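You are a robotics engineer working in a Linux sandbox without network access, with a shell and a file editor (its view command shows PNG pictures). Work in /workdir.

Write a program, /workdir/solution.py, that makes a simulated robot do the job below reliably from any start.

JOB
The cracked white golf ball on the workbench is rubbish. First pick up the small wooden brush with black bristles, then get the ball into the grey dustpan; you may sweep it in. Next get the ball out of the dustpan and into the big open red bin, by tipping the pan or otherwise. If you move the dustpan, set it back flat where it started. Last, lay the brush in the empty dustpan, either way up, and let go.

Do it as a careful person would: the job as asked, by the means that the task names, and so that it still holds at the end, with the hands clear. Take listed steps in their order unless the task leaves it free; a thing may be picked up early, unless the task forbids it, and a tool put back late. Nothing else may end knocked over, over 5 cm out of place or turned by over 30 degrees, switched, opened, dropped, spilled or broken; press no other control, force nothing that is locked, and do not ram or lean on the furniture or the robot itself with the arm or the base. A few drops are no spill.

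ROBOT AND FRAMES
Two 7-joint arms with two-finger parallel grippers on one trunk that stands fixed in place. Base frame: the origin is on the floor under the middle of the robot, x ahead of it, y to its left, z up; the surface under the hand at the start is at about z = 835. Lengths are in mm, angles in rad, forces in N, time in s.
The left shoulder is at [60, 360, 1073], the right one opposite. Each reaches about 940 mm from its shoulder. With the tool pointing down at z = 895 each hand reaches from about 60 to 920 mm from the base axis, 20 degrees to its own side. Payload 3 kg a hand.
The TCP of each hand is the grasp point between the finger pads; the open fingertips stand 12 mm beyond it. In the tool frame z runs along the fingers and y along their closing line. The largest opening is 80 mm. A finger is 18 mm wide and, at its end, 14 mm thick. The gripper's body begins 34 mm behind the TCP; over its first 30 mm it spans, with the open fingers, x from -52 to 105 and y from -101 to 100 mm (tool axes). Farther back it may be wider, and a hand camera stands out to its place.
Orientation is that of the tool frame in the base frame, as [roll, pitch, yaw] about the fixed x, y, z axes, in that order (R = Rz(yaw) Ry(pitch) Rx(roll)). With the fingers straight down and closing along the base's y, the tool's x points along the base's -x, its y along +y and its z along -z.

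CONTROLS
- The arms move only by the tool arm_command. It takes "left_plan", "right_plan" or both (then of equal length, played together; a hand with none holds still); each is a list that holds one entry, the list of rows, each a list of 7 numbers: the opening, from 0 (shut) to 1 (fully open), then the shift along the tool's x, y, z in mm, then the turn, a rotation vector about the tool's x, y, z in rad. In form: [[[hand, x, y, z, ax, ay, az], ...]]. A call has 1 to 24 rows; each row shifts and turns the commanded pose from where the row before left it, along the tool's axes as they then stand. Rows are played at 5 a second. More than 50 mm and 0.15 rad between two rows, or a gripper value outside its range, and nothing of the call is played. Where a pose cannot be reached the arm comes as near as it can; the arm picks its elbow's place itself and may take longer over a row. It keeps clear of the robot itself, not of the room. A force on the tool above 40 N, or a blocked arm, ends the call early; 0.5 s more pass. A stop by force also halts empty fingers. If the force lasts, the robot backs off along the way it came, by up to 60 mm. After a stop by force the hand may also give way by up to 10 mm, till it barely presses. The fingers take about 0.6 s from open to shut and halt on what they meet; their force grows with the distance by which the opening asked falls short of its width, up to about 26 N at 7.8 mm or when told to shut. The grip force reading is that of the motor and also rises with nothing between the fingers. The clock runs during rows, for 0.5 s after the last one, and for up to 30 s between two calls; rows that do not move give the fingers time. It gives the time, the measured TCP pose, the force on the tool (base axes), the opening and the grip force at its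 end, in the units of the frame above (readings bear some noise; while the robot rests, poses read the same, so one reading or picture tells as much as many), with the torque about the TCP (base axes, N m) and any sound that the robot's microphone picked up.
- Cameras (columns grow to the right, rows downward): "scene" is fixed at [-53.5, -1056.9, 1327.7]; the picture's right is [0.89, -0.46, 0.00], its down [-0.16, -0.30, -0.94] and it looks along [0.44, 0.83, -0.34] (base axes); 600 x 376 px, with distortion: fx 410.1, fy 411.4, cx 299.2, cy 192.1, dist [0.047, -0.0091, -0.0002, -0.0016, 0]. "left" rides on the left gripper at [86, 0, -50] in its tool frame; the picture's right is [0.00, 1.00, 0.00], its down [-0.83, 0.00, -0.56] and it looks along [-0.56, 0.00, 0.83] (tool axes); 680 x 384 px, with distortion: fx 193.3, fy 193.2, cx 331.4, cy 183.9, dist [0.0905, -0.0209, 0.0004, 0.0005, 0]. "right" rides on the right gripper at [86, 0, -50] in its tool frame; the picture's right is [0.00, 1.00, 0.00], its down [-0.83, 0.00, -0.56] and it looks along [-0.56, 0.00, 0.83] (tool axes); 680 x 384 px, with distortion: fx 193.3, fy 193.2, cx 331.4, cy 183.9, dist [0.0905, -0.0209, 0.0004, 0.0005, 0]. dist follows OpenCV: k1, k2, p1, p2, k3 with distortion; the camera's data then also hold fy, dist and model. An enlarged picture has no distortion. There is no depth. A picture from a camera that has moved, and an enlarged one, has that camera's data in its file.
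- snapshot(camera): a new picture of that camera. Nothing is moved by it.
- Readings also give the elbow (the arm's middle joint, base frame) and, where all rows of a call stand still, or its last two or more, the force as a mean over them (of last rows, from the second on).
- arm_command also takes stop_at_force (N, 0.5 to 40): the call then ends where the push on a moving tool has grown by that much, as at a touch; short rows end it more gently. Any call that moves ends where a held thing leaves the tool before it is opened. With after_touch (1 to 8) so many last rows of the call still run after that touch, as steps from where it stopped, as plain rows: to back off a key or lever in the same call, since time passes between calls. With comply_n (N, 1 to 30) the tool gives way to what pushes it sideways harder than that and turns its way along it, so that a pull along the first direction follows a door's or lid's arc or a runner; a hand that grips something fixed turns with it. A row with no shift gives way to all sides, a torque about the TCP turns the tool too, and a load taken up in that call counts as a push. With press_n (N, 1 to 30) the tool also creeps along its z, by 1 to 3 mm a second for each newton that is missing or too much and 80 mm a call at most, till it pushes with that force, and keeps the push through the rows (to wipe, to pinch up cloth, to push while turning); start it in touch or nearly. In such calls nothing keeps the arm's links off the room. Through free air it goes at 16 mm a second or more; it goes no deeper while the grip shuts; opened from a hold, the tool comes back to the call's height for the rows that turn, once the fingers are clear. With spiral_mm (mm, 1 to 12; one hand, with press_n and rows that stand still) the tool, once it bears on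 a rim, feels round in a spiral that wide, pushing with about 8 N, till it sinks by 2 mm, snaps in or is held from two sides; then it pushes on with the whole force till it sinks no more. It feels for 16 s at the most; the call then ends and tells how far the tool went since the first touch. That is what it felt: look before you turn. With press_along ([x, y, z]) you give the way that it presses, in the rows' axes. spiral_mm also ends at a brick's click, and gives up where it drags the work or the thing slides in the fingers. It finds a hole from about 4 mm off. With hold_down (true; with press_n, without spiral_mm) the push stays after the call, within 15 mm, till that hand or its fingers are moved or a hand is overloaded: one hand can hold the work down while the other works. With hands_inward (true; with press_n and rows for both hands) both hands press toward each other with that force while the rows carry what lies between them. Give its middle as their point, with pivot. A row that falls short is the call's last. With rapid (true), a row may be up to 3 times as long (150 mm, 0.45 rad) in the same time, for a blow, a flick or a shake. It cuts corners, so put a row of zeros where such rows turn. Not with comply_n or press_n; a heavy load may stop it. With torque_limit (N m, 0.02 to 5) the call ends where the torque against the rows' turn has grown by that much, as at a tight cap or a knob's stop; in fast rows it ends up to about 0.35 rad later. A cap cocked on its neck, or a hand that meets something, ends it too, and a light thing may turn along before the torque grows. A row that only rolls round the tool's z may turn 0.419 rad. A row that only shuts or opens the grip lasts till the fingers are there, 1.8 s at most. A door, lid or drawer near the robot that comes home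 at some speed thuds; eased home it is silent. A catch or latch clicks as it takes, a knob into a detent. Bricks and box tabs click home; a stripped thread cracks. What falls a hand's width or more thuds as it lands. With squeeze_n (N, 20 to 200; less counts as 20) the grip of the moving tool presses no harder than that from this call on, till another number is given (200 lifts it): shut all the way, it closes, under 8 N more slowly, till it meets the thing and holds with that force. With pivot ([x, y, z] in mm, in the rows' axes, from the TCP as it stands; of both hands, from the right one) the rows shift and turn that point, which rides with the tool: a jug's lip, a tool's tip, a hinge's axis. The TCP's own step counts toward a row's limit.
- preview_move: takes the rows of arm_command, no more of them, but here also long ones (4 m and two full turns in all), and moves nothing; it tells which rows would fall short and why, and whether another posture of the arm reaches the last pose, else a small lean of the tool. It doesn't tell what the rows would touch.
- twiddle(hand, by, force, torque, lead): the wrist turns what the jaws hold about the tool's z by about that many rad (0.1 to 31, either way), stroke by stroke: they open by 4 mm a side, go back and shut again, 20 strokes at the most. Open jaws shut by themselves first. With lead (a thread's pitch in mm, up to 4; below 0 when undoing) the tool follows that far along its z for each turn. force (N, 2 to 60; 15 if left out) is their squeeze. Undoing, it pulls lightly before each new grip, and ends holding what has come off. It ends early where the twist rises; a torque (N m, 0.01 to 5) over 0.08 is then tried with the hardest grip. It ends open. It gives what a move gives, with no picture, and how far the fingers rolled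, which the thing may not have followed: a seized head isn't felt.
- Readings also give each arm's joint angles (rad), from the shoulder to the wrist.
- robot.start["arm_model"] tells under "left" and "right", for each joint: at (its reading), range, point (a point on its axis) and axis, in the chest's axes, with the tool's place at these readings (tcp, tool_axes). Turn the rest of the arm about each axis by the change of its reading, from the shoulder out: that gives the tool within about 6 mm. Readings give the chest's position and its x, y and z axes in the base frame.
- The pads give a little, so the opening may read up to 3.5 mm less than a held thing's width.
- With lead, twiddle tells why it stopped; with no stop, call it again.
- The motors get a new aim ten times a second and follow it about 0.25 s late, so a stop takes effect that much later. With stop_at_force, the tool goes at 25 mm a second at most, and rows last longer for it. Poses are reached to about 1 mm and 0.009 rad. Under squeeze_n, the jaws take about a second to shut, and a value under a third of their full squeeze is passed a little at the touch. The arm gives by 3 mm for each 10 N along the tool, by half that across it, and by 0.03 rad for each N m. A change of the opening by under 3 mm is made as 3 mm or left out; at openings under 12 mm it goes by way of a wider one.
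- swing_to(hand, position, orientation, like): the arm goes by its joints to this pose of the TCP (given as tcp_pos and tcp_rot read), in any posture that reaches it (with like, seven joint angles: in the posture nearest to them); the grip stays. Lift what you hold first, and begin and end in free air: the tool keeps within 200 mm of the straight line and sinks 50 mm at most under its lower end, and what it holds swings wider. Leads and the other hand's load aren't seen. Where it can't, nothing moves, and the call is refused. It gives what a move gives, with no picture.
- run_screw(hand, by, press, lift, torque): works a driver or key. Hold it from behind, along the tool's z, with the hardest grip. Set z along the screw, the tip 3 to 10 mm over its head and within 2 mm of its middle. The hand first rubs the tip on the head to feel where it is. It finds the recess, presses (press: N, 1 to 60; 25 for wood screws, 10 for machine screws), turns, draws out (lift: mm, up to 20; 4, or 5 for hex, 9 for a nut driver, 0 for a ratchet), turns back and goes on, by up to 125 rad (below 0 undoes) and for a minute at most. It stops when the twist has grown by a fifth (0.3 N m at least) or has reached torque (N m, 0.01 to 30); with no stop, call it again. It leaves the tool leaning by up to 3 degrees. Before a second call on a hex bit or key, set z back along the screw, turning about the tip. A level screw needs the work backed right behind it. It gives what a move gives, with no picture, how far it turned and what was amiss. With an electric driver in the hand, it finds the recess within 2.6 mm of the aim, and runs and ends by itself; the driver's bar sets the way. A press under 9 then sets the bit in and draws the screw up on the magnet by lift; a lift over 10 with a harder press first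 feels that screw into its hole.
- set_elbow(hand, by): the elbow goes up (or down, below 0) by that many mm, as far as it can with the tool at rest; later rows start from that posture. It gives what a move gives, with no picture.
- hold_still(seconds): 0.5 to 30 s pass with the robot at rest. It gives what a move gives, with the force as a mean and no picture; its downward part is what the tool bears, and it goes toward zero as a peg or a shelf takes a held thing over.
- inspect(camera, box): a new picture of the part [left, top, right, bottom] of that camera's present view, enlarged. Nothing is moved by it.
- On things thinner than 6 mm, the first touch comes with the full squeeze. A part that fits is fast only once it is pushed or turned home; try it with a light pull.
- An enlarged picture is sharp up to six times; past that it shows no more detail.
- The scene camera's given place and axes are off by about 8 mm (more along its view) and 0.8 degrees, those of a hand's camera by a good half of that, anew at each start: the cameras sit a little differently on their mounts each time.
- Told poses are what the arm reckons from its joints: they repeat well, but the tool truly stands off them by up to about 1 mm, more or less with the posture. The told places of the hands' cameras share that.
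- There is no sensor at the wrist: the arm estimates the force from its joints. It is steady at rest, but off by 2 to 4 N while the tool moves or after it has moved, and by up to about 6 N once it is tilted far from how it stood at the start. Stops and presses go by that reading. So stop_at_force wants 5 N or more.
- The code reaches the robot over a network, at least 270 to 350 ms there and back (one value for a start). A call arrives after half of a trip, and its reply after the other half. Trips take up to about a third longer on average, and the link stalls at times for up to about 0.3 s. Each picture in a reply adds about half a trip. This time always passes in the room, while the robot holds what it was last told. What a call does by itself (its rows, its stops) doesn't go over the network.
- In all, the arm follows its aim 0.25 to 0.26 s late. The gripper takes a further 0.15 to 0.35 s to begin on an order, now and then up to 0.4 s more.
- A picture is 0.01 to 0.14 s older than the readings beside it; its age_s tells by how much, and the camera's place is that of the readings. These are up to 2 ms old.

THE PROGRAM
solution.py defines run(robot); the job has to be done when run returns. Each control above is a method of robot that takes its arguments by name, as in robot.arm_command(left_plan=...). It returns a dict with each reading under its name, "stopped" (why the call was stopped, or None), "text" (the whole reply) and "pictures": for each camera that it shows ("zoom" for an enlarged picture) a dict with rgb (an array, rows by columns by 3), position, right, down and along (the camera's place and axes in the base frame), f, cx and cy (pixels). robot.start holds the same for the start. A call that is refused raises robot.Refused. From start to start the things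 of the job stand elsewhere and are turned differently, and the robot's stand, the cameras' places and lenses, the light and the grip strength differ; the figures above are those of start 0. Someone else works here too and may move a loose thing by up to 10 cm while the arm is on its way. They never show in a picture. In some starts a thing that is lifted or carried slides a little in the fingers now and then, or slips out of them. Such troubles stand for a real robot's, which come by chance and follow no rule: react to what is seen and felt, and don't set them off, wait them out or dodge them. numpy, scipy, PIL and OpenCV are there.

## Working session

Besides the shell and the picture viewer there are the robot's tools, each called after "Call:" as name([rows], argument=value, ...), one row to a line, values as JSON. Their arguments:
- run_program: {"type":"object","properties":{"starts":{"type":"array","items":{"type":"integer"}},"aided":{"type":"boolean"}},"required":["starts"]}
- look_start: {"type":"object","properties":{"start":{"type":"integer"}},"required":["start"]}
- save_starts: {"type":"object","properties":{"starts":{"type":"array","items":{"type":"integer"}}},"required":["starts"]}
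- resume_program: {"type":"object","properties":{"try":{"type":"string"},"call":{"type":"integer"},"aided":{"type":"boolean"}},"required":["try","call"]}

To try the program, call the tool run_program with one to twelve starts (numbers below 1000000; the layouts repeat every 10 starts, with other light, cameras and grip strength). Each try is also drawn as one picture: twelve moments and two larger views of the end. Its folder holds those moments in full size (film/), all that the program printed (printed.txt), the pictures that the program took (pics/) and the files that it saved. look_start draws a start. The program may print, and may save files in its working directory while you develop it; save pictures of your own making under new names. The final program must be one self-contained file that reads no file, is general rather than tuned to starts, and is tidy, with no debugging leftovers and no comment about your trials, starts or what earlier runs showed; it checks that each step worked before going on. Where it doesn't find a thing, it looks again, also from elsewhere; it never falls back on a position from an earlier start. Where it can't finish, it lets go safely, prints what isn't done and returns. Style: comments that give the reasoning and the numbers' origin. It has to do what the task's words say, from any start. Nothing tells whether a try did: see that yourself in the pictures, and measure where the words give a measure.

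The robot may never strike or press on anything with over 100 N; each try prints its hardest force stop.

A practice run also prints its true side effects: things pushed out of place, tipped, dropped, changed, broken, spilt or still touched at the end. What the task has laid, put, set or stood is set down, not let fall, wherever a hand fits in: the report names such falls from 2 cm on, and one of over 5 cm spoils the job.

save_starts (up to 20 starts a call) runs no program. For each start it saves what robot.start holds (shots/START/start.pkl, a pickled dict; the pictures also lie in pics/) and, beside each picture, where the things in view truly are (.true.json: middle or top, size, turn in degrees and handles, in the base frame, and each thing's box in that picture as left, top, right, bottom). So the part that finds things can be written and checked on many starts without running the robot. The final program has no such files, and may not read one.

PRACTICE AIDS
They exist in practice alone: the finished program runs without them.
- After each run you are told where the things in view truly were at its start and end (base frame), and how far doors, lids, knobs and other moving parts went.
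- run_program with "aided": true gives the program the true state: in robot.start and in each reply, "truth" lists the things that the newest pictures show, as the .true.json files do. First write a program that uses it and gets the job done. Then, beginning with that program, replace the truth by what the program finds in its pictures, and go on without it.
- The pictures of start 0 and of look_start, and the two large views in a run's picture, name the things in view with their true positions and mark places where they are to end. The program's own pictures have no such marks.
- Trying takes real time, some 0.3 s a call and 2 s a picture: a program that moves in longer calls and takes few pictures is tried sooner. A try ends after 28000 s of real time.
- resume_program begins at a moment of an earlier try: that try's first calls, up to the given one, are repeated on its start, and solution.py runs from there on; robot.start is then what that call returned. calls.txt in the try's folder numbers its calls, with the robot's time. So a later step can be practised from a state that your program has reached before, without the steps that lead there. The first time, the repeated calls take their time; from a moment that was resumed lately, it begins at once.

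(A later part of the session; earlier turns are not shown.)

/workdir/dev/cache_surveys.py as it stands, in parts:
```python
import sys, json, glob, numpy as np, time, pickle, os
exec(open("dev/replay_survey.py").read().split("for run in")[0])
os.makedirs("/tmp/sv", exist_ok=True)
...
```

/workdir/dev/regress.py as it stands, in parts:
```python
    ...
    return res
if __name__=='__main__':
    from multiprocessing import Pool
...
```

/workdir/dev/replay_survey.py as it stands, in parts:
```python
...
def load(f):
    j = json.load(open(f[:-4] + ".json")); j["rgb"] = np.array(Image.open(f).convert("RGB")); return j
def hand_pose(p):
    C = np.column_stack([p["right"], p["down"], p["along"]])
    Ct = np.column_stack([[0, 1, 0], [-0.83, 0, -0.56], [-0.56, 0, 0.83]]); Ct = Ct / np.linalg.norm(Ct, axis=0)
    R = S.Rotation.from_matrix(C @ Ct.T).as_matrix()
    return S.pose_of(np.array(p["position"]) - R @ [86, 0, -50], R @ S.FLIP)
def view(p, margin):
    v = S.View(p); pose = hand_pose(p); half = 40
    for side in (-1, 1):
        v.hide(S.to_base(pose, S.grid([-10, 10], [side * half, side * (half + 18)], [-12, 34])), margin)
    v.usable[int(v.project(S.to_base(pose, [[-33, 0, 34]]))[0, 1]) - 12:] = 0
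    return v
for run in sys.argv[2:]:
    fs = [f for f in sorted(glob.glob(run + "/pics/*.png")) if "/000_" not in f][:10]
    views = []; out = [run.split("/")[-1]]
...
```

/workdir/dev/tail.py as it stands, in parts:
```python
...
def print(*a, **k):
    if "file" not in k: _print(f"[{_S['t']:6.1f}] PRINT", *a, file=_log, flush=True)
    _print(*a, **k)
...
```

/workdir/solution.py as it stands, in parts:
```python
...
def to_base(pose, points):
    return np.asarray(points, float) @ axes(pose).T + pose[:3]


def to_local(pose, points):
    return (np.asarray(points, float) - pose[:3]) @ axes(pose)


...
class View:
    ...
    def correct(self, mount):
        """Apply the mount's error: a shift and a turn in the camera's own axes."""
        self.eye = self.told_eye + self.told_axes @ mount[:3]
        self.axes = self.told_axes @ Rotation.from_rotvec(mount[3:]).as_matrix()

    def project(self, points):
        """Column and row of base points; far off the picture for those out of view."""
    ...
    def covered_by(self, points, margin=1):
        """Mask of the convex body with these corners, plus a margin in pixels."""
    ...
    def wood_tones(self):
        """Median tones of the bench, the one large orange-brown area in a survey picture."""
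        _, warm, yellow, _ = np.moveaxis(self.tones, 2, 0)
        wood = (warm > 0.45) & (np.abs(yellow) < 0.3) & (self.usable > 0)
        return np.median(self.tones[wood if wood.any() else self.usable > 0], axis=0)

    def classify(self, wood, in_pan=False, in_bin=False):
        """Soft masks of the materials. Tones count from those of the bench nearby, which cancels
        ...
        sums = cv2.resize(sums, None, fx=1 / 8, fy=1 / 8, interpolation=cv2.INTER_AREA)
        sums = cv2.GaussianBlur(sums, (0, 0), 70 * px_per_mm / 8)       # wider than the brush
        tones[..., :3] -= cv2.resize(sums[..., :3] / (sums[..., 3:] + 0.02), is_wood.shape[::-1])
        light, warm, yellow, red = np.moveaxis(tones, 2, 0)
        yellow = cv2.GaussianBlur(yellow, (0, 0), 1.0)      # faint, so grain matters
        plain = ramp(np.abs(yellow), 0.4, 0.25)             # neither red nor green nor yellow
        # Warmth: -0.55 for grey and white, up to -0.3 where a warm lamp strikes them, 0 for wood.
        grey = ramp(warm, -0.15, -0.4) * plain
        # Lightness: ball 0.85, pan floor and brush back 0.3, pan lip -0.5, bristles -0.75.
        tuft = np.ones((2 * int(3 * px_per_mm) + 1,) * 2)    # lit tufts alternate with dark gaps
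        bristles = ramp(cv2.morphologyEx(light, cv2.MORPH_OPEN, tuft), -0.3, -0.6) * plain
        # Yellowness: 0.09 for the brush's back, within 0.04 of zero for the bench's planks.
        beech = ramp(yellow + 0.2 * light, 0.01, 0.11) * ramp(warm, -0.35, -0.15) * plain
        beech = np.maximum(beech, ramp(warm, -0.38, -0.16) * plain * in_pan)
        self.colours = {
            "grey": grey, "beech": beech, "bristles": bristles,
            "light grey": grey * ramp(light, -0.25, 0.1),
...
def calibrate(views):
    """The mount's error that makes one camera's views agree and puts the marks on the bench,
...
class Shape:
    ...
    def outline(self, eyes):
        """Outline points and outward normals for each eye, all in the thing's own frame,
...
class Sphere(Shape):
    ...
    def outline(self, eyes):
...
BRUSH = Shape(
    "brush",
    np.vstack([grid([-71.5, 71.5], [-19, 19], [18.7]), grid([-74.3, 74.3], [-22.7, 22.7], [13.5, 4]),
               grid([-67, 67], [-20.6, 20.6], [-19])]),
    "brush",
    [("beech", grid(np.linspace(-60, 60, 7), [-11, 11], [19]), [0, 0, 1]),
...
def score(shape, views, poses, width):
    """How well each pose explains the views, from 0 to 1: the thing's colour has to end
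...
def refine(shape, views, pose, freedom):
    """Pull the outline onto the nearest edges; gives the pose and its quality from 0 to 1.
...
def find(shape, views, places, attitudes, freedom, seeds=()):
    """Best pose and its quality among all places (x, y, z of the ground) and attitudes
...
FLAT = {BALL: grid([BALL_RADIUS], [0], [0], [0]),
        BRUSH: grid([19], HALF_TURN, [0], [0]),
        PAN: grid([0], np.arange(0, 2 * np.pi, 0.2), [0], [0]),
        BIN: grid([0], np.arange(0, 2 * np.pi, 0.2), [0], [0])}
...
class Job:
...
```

```bash
cd /workdir && cat > dev/replay_close.py <<'E'
# usage: replay_close.py solution run pic pic ... ; refits the brush in an unaided try's pictures
import sys, pickle, os, cv2
exec(open("dev/replay_survey.py").read().split("for run in")[0])
np.set_printoptions(precision=2, suppress=True, linewidth=200)
def setup(run):
    cache = f"/tmp/close_{os.path.basename(run)}.pkl"
    if not os.path.exists(cache):
        fs = [f for f in sorted(glob.glob(run + "/pics/*.png")) if "/000_" not in f][:10]
        mount, wood, views = {}, {}, []
        for hand in ("left", "right"):
            new = [view(load(f), 25) for f in fs if hand in f]
            mount[hand] = S.calibrate(new); wood[hand] = new[0].wood_tones()
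            for v in new: v.classify(wood[hand])
            views += new
        class R: start = {}
        job = S.Job(R); at = {}
        for shape in (S.BIN, S.PAN):
            at[shape.name] = S.find(shape, views, job.places(shape), S.FLAT[shape], S.SLIDE)[0]
        pickle.dump((mount, wood, at), open(cache, "wb"))
    mount, wood, at = pickle.load(open(cache, "rb"))
    class R: start = {}
    job = S.Job(R); job.mount, job.wood = mount, wood
    job.at = {S.BIN: at["bin"], S.PAN: at["dustpan"]}
    return job
def close(job, run, name):
    p = load(f"{run}/pics/{name}.png"); hand = name.split("_")[1]
    v = view(p, 5); v.correct(job.mount[hand]); v.rgb = p["rgb"]
    v.classify(job.wood[hand], *(v.covered_by(S.to_base(job.at[x], x.points)) for x in (S.PAN, S.BIN)))
    return v
def draw(v, items, centre, img=None, scale=3, size=(450, 450)):
    im = v.rgb if img is None else np.dstack([(np.clip(img, 0, 1) * 255).astype(np.uint8)] * 3)
    im = cv2.resize(im, None, fx=scale, fy=scale, interpolation=cv2.INTER_CUBIC)
    for p, c in items:
        _, l, _ = S.BRUSH.outline(S.to_local(p, v.eye)[None])
        for u in v.project(S.to_base(p, l)): cv2.circle(im, tuple(((u + .5) * scale - .5).round().astype(int).tolist()), 2, c, -1)
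    u = (v.project([centre])[0] * scale).astype(int); w, h = size
    x0 = int(np.clip(u[0] - w // 2, 0, im.shape[1] - w)); y0 = int(np.clip(u[1] - h // 2, 0, im.shape[0] - h))
    return im[y0:y0 + h, x0:x0 + w]
if __name__ == "__main__":
    run = sys.argv[2]; job = setup(run); print(job.at.values())
    views = [close(job, run, n) for n in sys.argv[3:]]
    job.at[S.BRUSH] = S.hand_start = np.r_[hand_pose(load(f"{run}/pics/{sys.argv[3]}.png"))[:2], 854, 0, 0, 0]
    places = job.places(S.BRUSH, 250); fits = []
    for att, fr in [(S.FLAT[S.BRUSH], S.SLIDE), *S.FALLEN]:
        p, q = S.find(S.BRUSH, views, places, att, fr); fits.append((p, q)); print(p, round(q, 2))
    p, q = max(fits, key=lambda f: f[1])
    t = S.refine(S.BRUSH, views, fits[0][0], S.TUMBLE); print("flat, then tumble", t)
    t2 = S.refine(S.BRUSH, views, t[0], S.TUMBLE); print("again", t2)
    items = [(p, (255, 0, 0)), (t2[0], (0, 255, 0))]
    Image.fromarray(np.vstack([np.hstack([draw(v, items, p[:3], img and v.colours[img]) for v in views]) for img in (None, "beech", "bristles")])).save("/tmp/close.png")
E
python dev/replay_close.py solution.py runs/034_start50010 160_right 162_right 164_right; python dev/replay_close.py solution.py runs/034_start50010 128_right 130_right 132_right
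```

```text
dict_values([array([405.64, 377.06, 835.  ,   0.04,   0.  ,   0.  ]), array([ 499.52, -179.67,  835.  ,   -0.  ,    0.  ,    0.  ])])
[ 621.85 -299.57  854.      1.59    0.      0.  ] 0.48
[ 622.7  -300.83  856.      1.59    0.     -1.48] 0.26
[ 622.28 -299.97  863.76    1.61   -0.07   -0.16] 0.56
[ 618.37 -300.28  862.99    1.6    -0.03    0.49] 0.59
[ 620.13 -301.32  879.85    1.59   -0.01    1.2 ] 0.46
flat, then tumble (array([ 622.33, -299.97,  863.63,    1.61,   -0.06,   -0.15]), np.float64(0.5508988170115909))
again (array([ 622.31, -300.12,  860.73,    1.6 ,   -0.05,   -0.16]), np.float64(0.5422966028175864))
dict_values([array([405.64, 377.06, 835.  ,   0.04,   0.  ,   0.  ]), array([ 499.52, -179.67,  835.  ,   -0.  ,    0.  ,    0.  ])])
[491.82 -35.37 854.     0.03   0.     0.  ] 0.21
[ 620.42 -300.96  856.      1.58    0.     -1.48] 0.19
[ 610.93 -300.41  865.92    1.59   -0.      0.29] 0.26
[ 611.15 -300.61  865.17    1.59   -0.01    0.29] 0.24
[ 304.47 -407.33  891.49    0.28   -0.46    2.72] 0.29
flat, then tumble (array([492.06, -39.41, 857.11,   0.03,   0.  ,  -0.17]), np.float64(0.2206498525945985))
again (array([491.86, -39.32, 857.04,   0.03,   0.  ,  -0.16]), np.float64(0.2209724109069239))
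```

View /tmp/close.png

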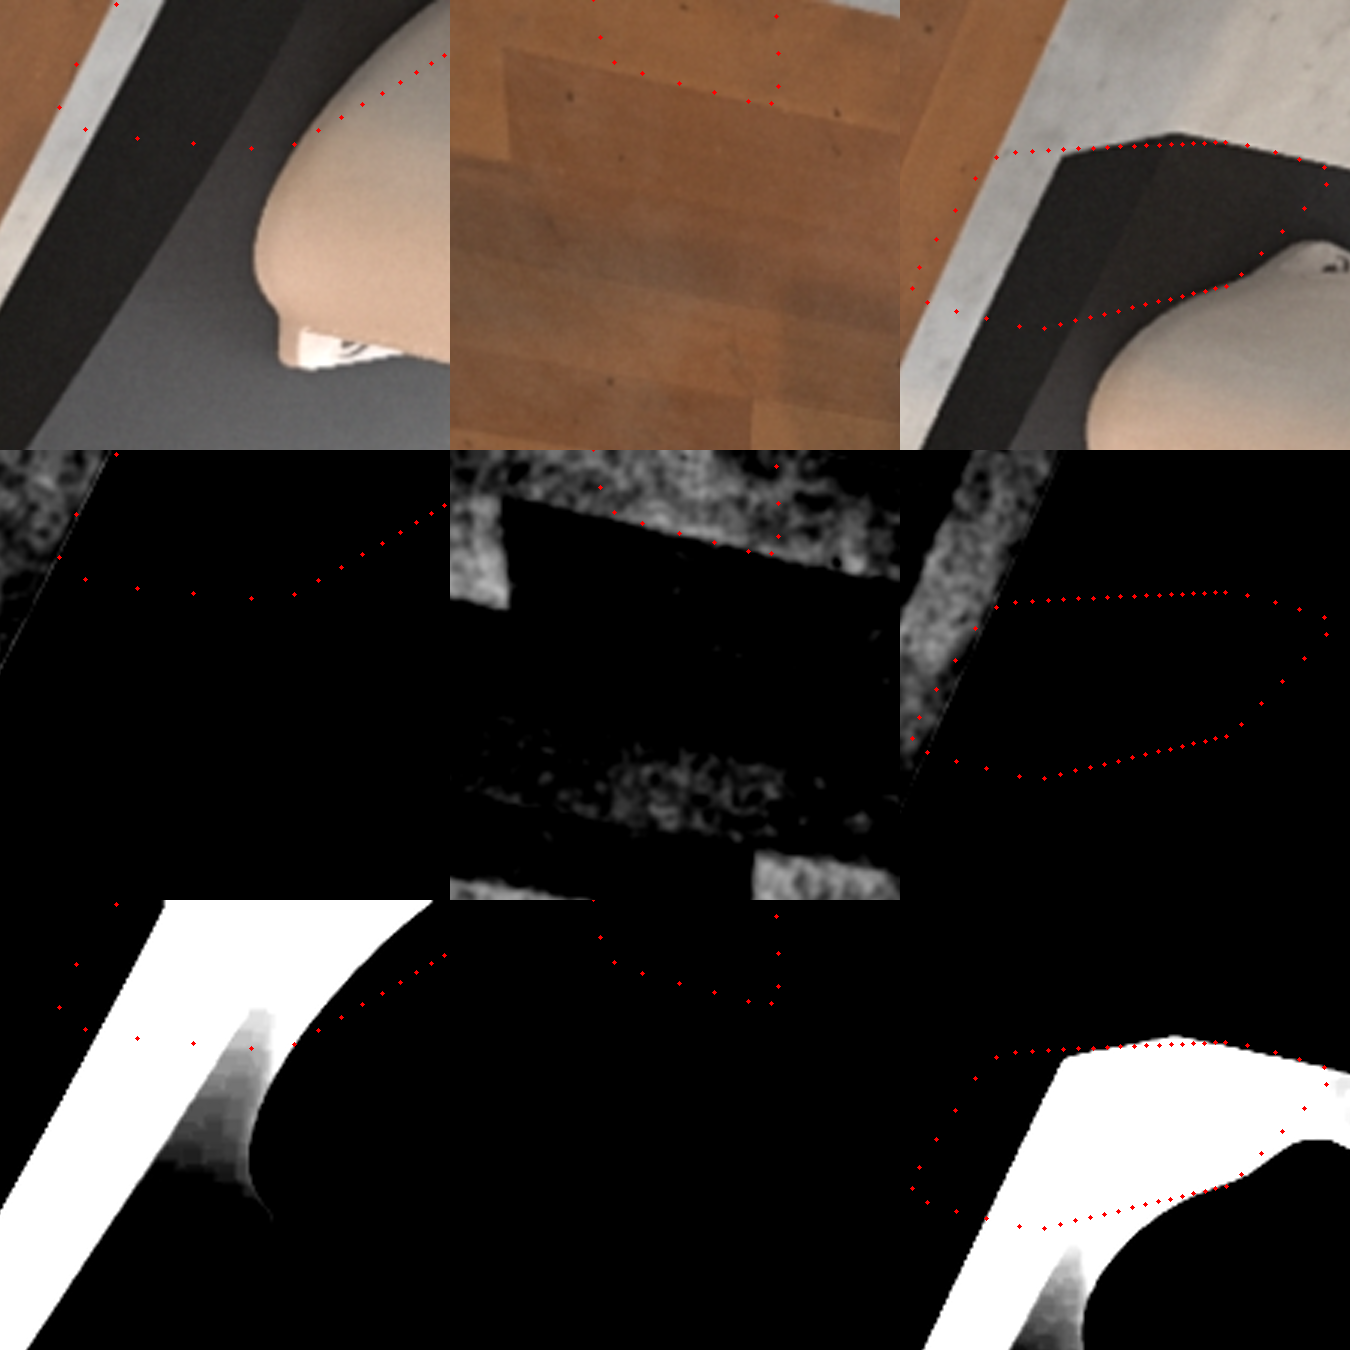

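```bash
cd /workdir && cat > /tmp/c2.py <<'E'
import sys; sys.argv=['x','solution.py']
exec(open('dev/replay_close.py').read().split('if __name__')[0])
run='runs/034_start50010'; job=setup(run)
views=[close(job,run,n) for n in ('128_right','130_right','132_right')]
p0=np.array([622.3,-300,863.6,1.61,-0.06,-0.15])
for st in (p0, np.array([622.,-300,858,1.6,0,0])):
    t=S.refine(S.BRUSH,views,st,S.TUMBLE); print(t)
    for v in views: print('  single', S.refine(S.BRUSH,[v],st,S.TUMBLE), S.score(S.BRUSH,[v],t[0],2.7))
items=[(t[0],(0,255,0)),(np.array([610.93,-300.41,865.92,1.59,0,0.29]),(255,0,0))]
Image.fromarray(np.vstack([np.hstack([draw(v, items, p0[:3], img and v.colours[img],scale=2.5) for v in views]) for img in (None, "beech", "bristles")])).save("/tmp/close.png")
E
python /tmp/c2.py
```

```text
(array([ 617.84, -300.65,  862.08,    1.58,    0.  ,    0.37]), np.float64(0.2687770879616526))
  single (array([ 606.72, -300.66,  872.08,    1.59,   -0.02,   -0.08]), np.float64(0.12998103319463522)) [0.02]
  single (array([ 618.25, -300.41,  861.43,    1.58,    0.01,    0.33]), np.float64(0.5211264558196698)) [0.59]
  single (array([ 613.78, -301.18,  873.78,    1.47,    0.24,   -0.08]), np.float64(0.4776678300922093)) [0.53]
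(array([ 611.36, -300.65,  865.3 ,    1.59,   -0.  ,    0.3 ]), np.float64(0.24248490174254347))
  single (array([ 592.58, -306.43,  894.27,    1.51,    0.1 ,    0.27]), np.float64(0.09460817762240908)) [0.06]
  single (array([ 597.85, -294.87,  883.89,    1.41,    0.32,    0.22]), np.float64(0.421451460530719)) [0.5]
  single (array([ 610.2 , -301.23,  879.33,    1.52,    0.16,    0.44]), np.float64(0.4403027173211875)) [0.4]
```

View /tmp/close.png

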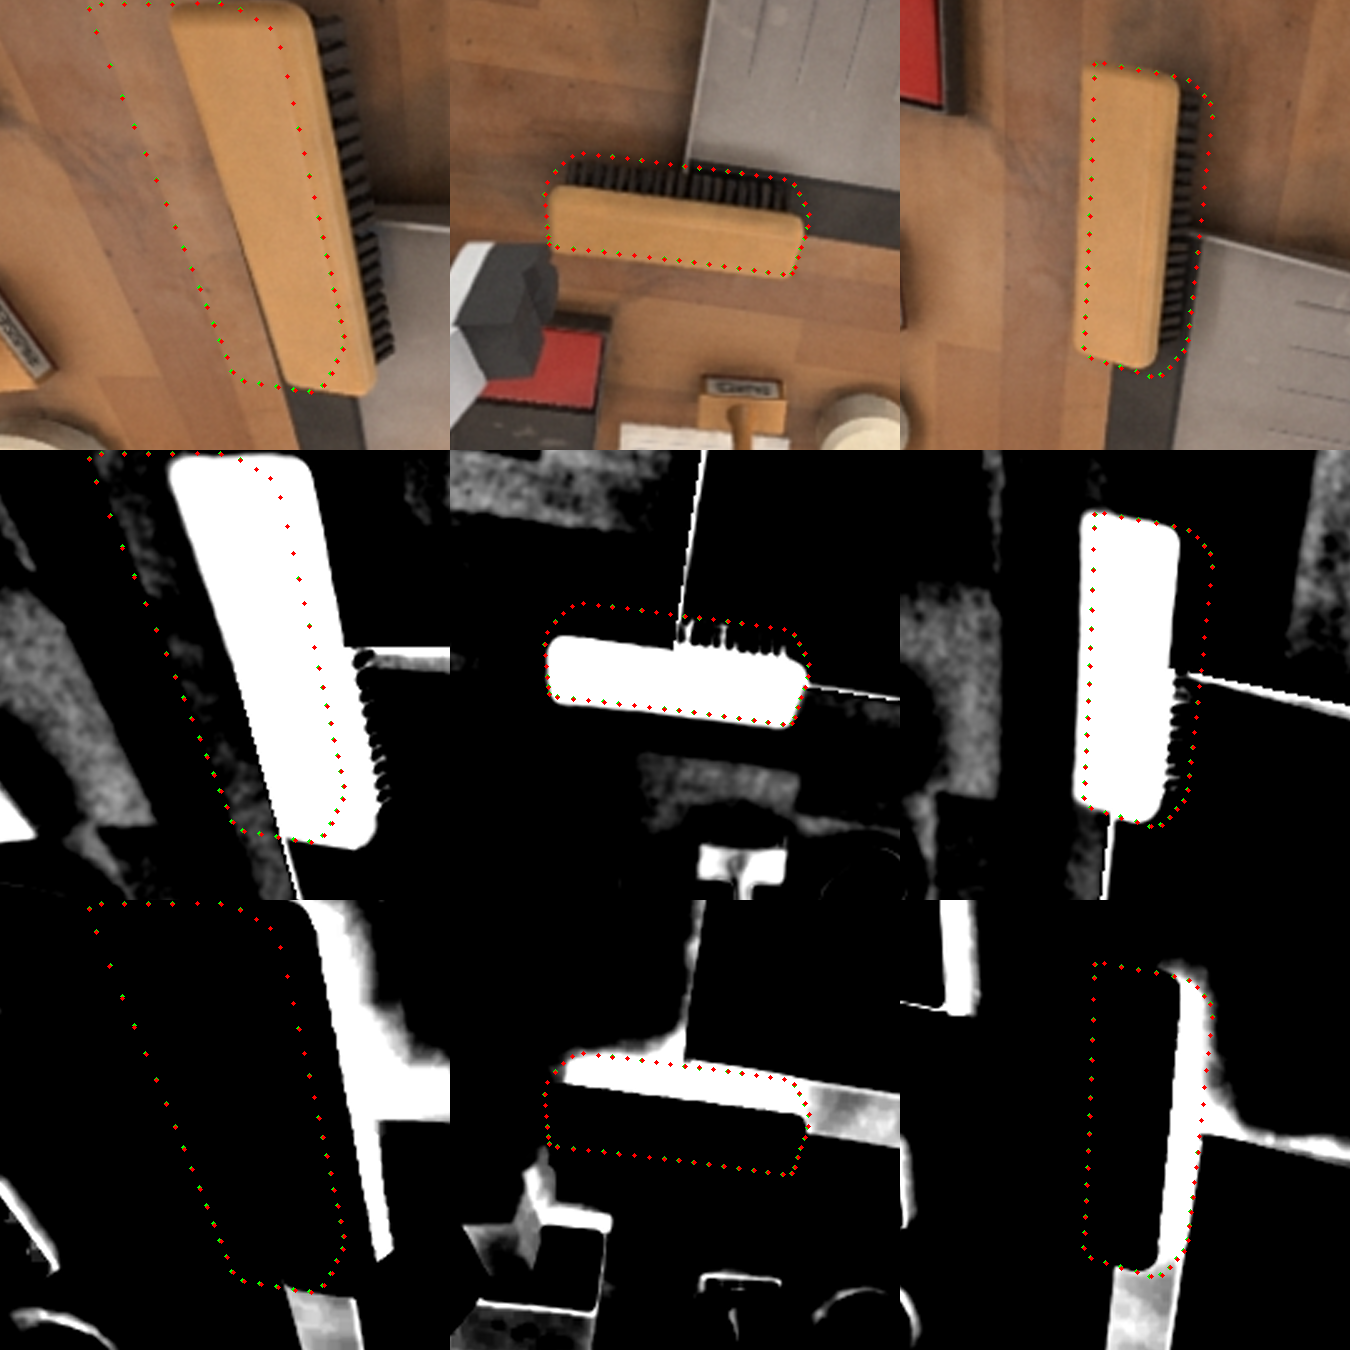

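```bash
cd /workdir && ls runs/034_start57787/pics | grep png | tr '\n' ' '; echo; python - <<'E'
import glob
from PIL import Image, ImageDraw
fs=[f for f in sorted(glob.glob('runs/034_start57787/pics/*right.png')) if '/000_' not in f][5:11]
im=Image.new('RGB',(680*2,384*3))
for i,f in enumerate(fs):
    p=Image.open(f).convert('RGB'); ImageDraw.Draw(p).text((4,4),f.split('/')[-1],fill=(0,255,255)); im.paste(p,((i%2)*680,(i//2)*384))
im.save('/tmp/s57787.png')
rs=sorted(glob.glob('runs/034_start*'))
im=Image.new('RGB',(512*3,320*4))
for i,r in enumerate(rs):
    p=Image.open(r+'/film.png').convert('RGB').crop((0,600,640,1000)).resize((512,320)); ImageDraw.Draw(p).text((4,4),r[-5:],fill=(0,255,255)); im.paste(p,((i%3)*512,(i//3)*320))
im.save('/tmp/ends034.png')
E
```

```text
000_left.png 000_right.png 000_scene.png 004_left.png 007_left.png 009_left.png 012_left.png 014_left.png 017_right.png 019_right.png 022_right.png 024_right.png 027_right.png 032_right.png 035_right.png 039_right.png 043_right.png 046_right.png 055_left.png 059_left.png 063_left.png 072_left.png 080_left.png 081_left.png 084_left.png 088_left.png 091_left.png 102_left.png 109_left.png 110_left.png 115_left.png 126_right.png 127_right.png 
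```

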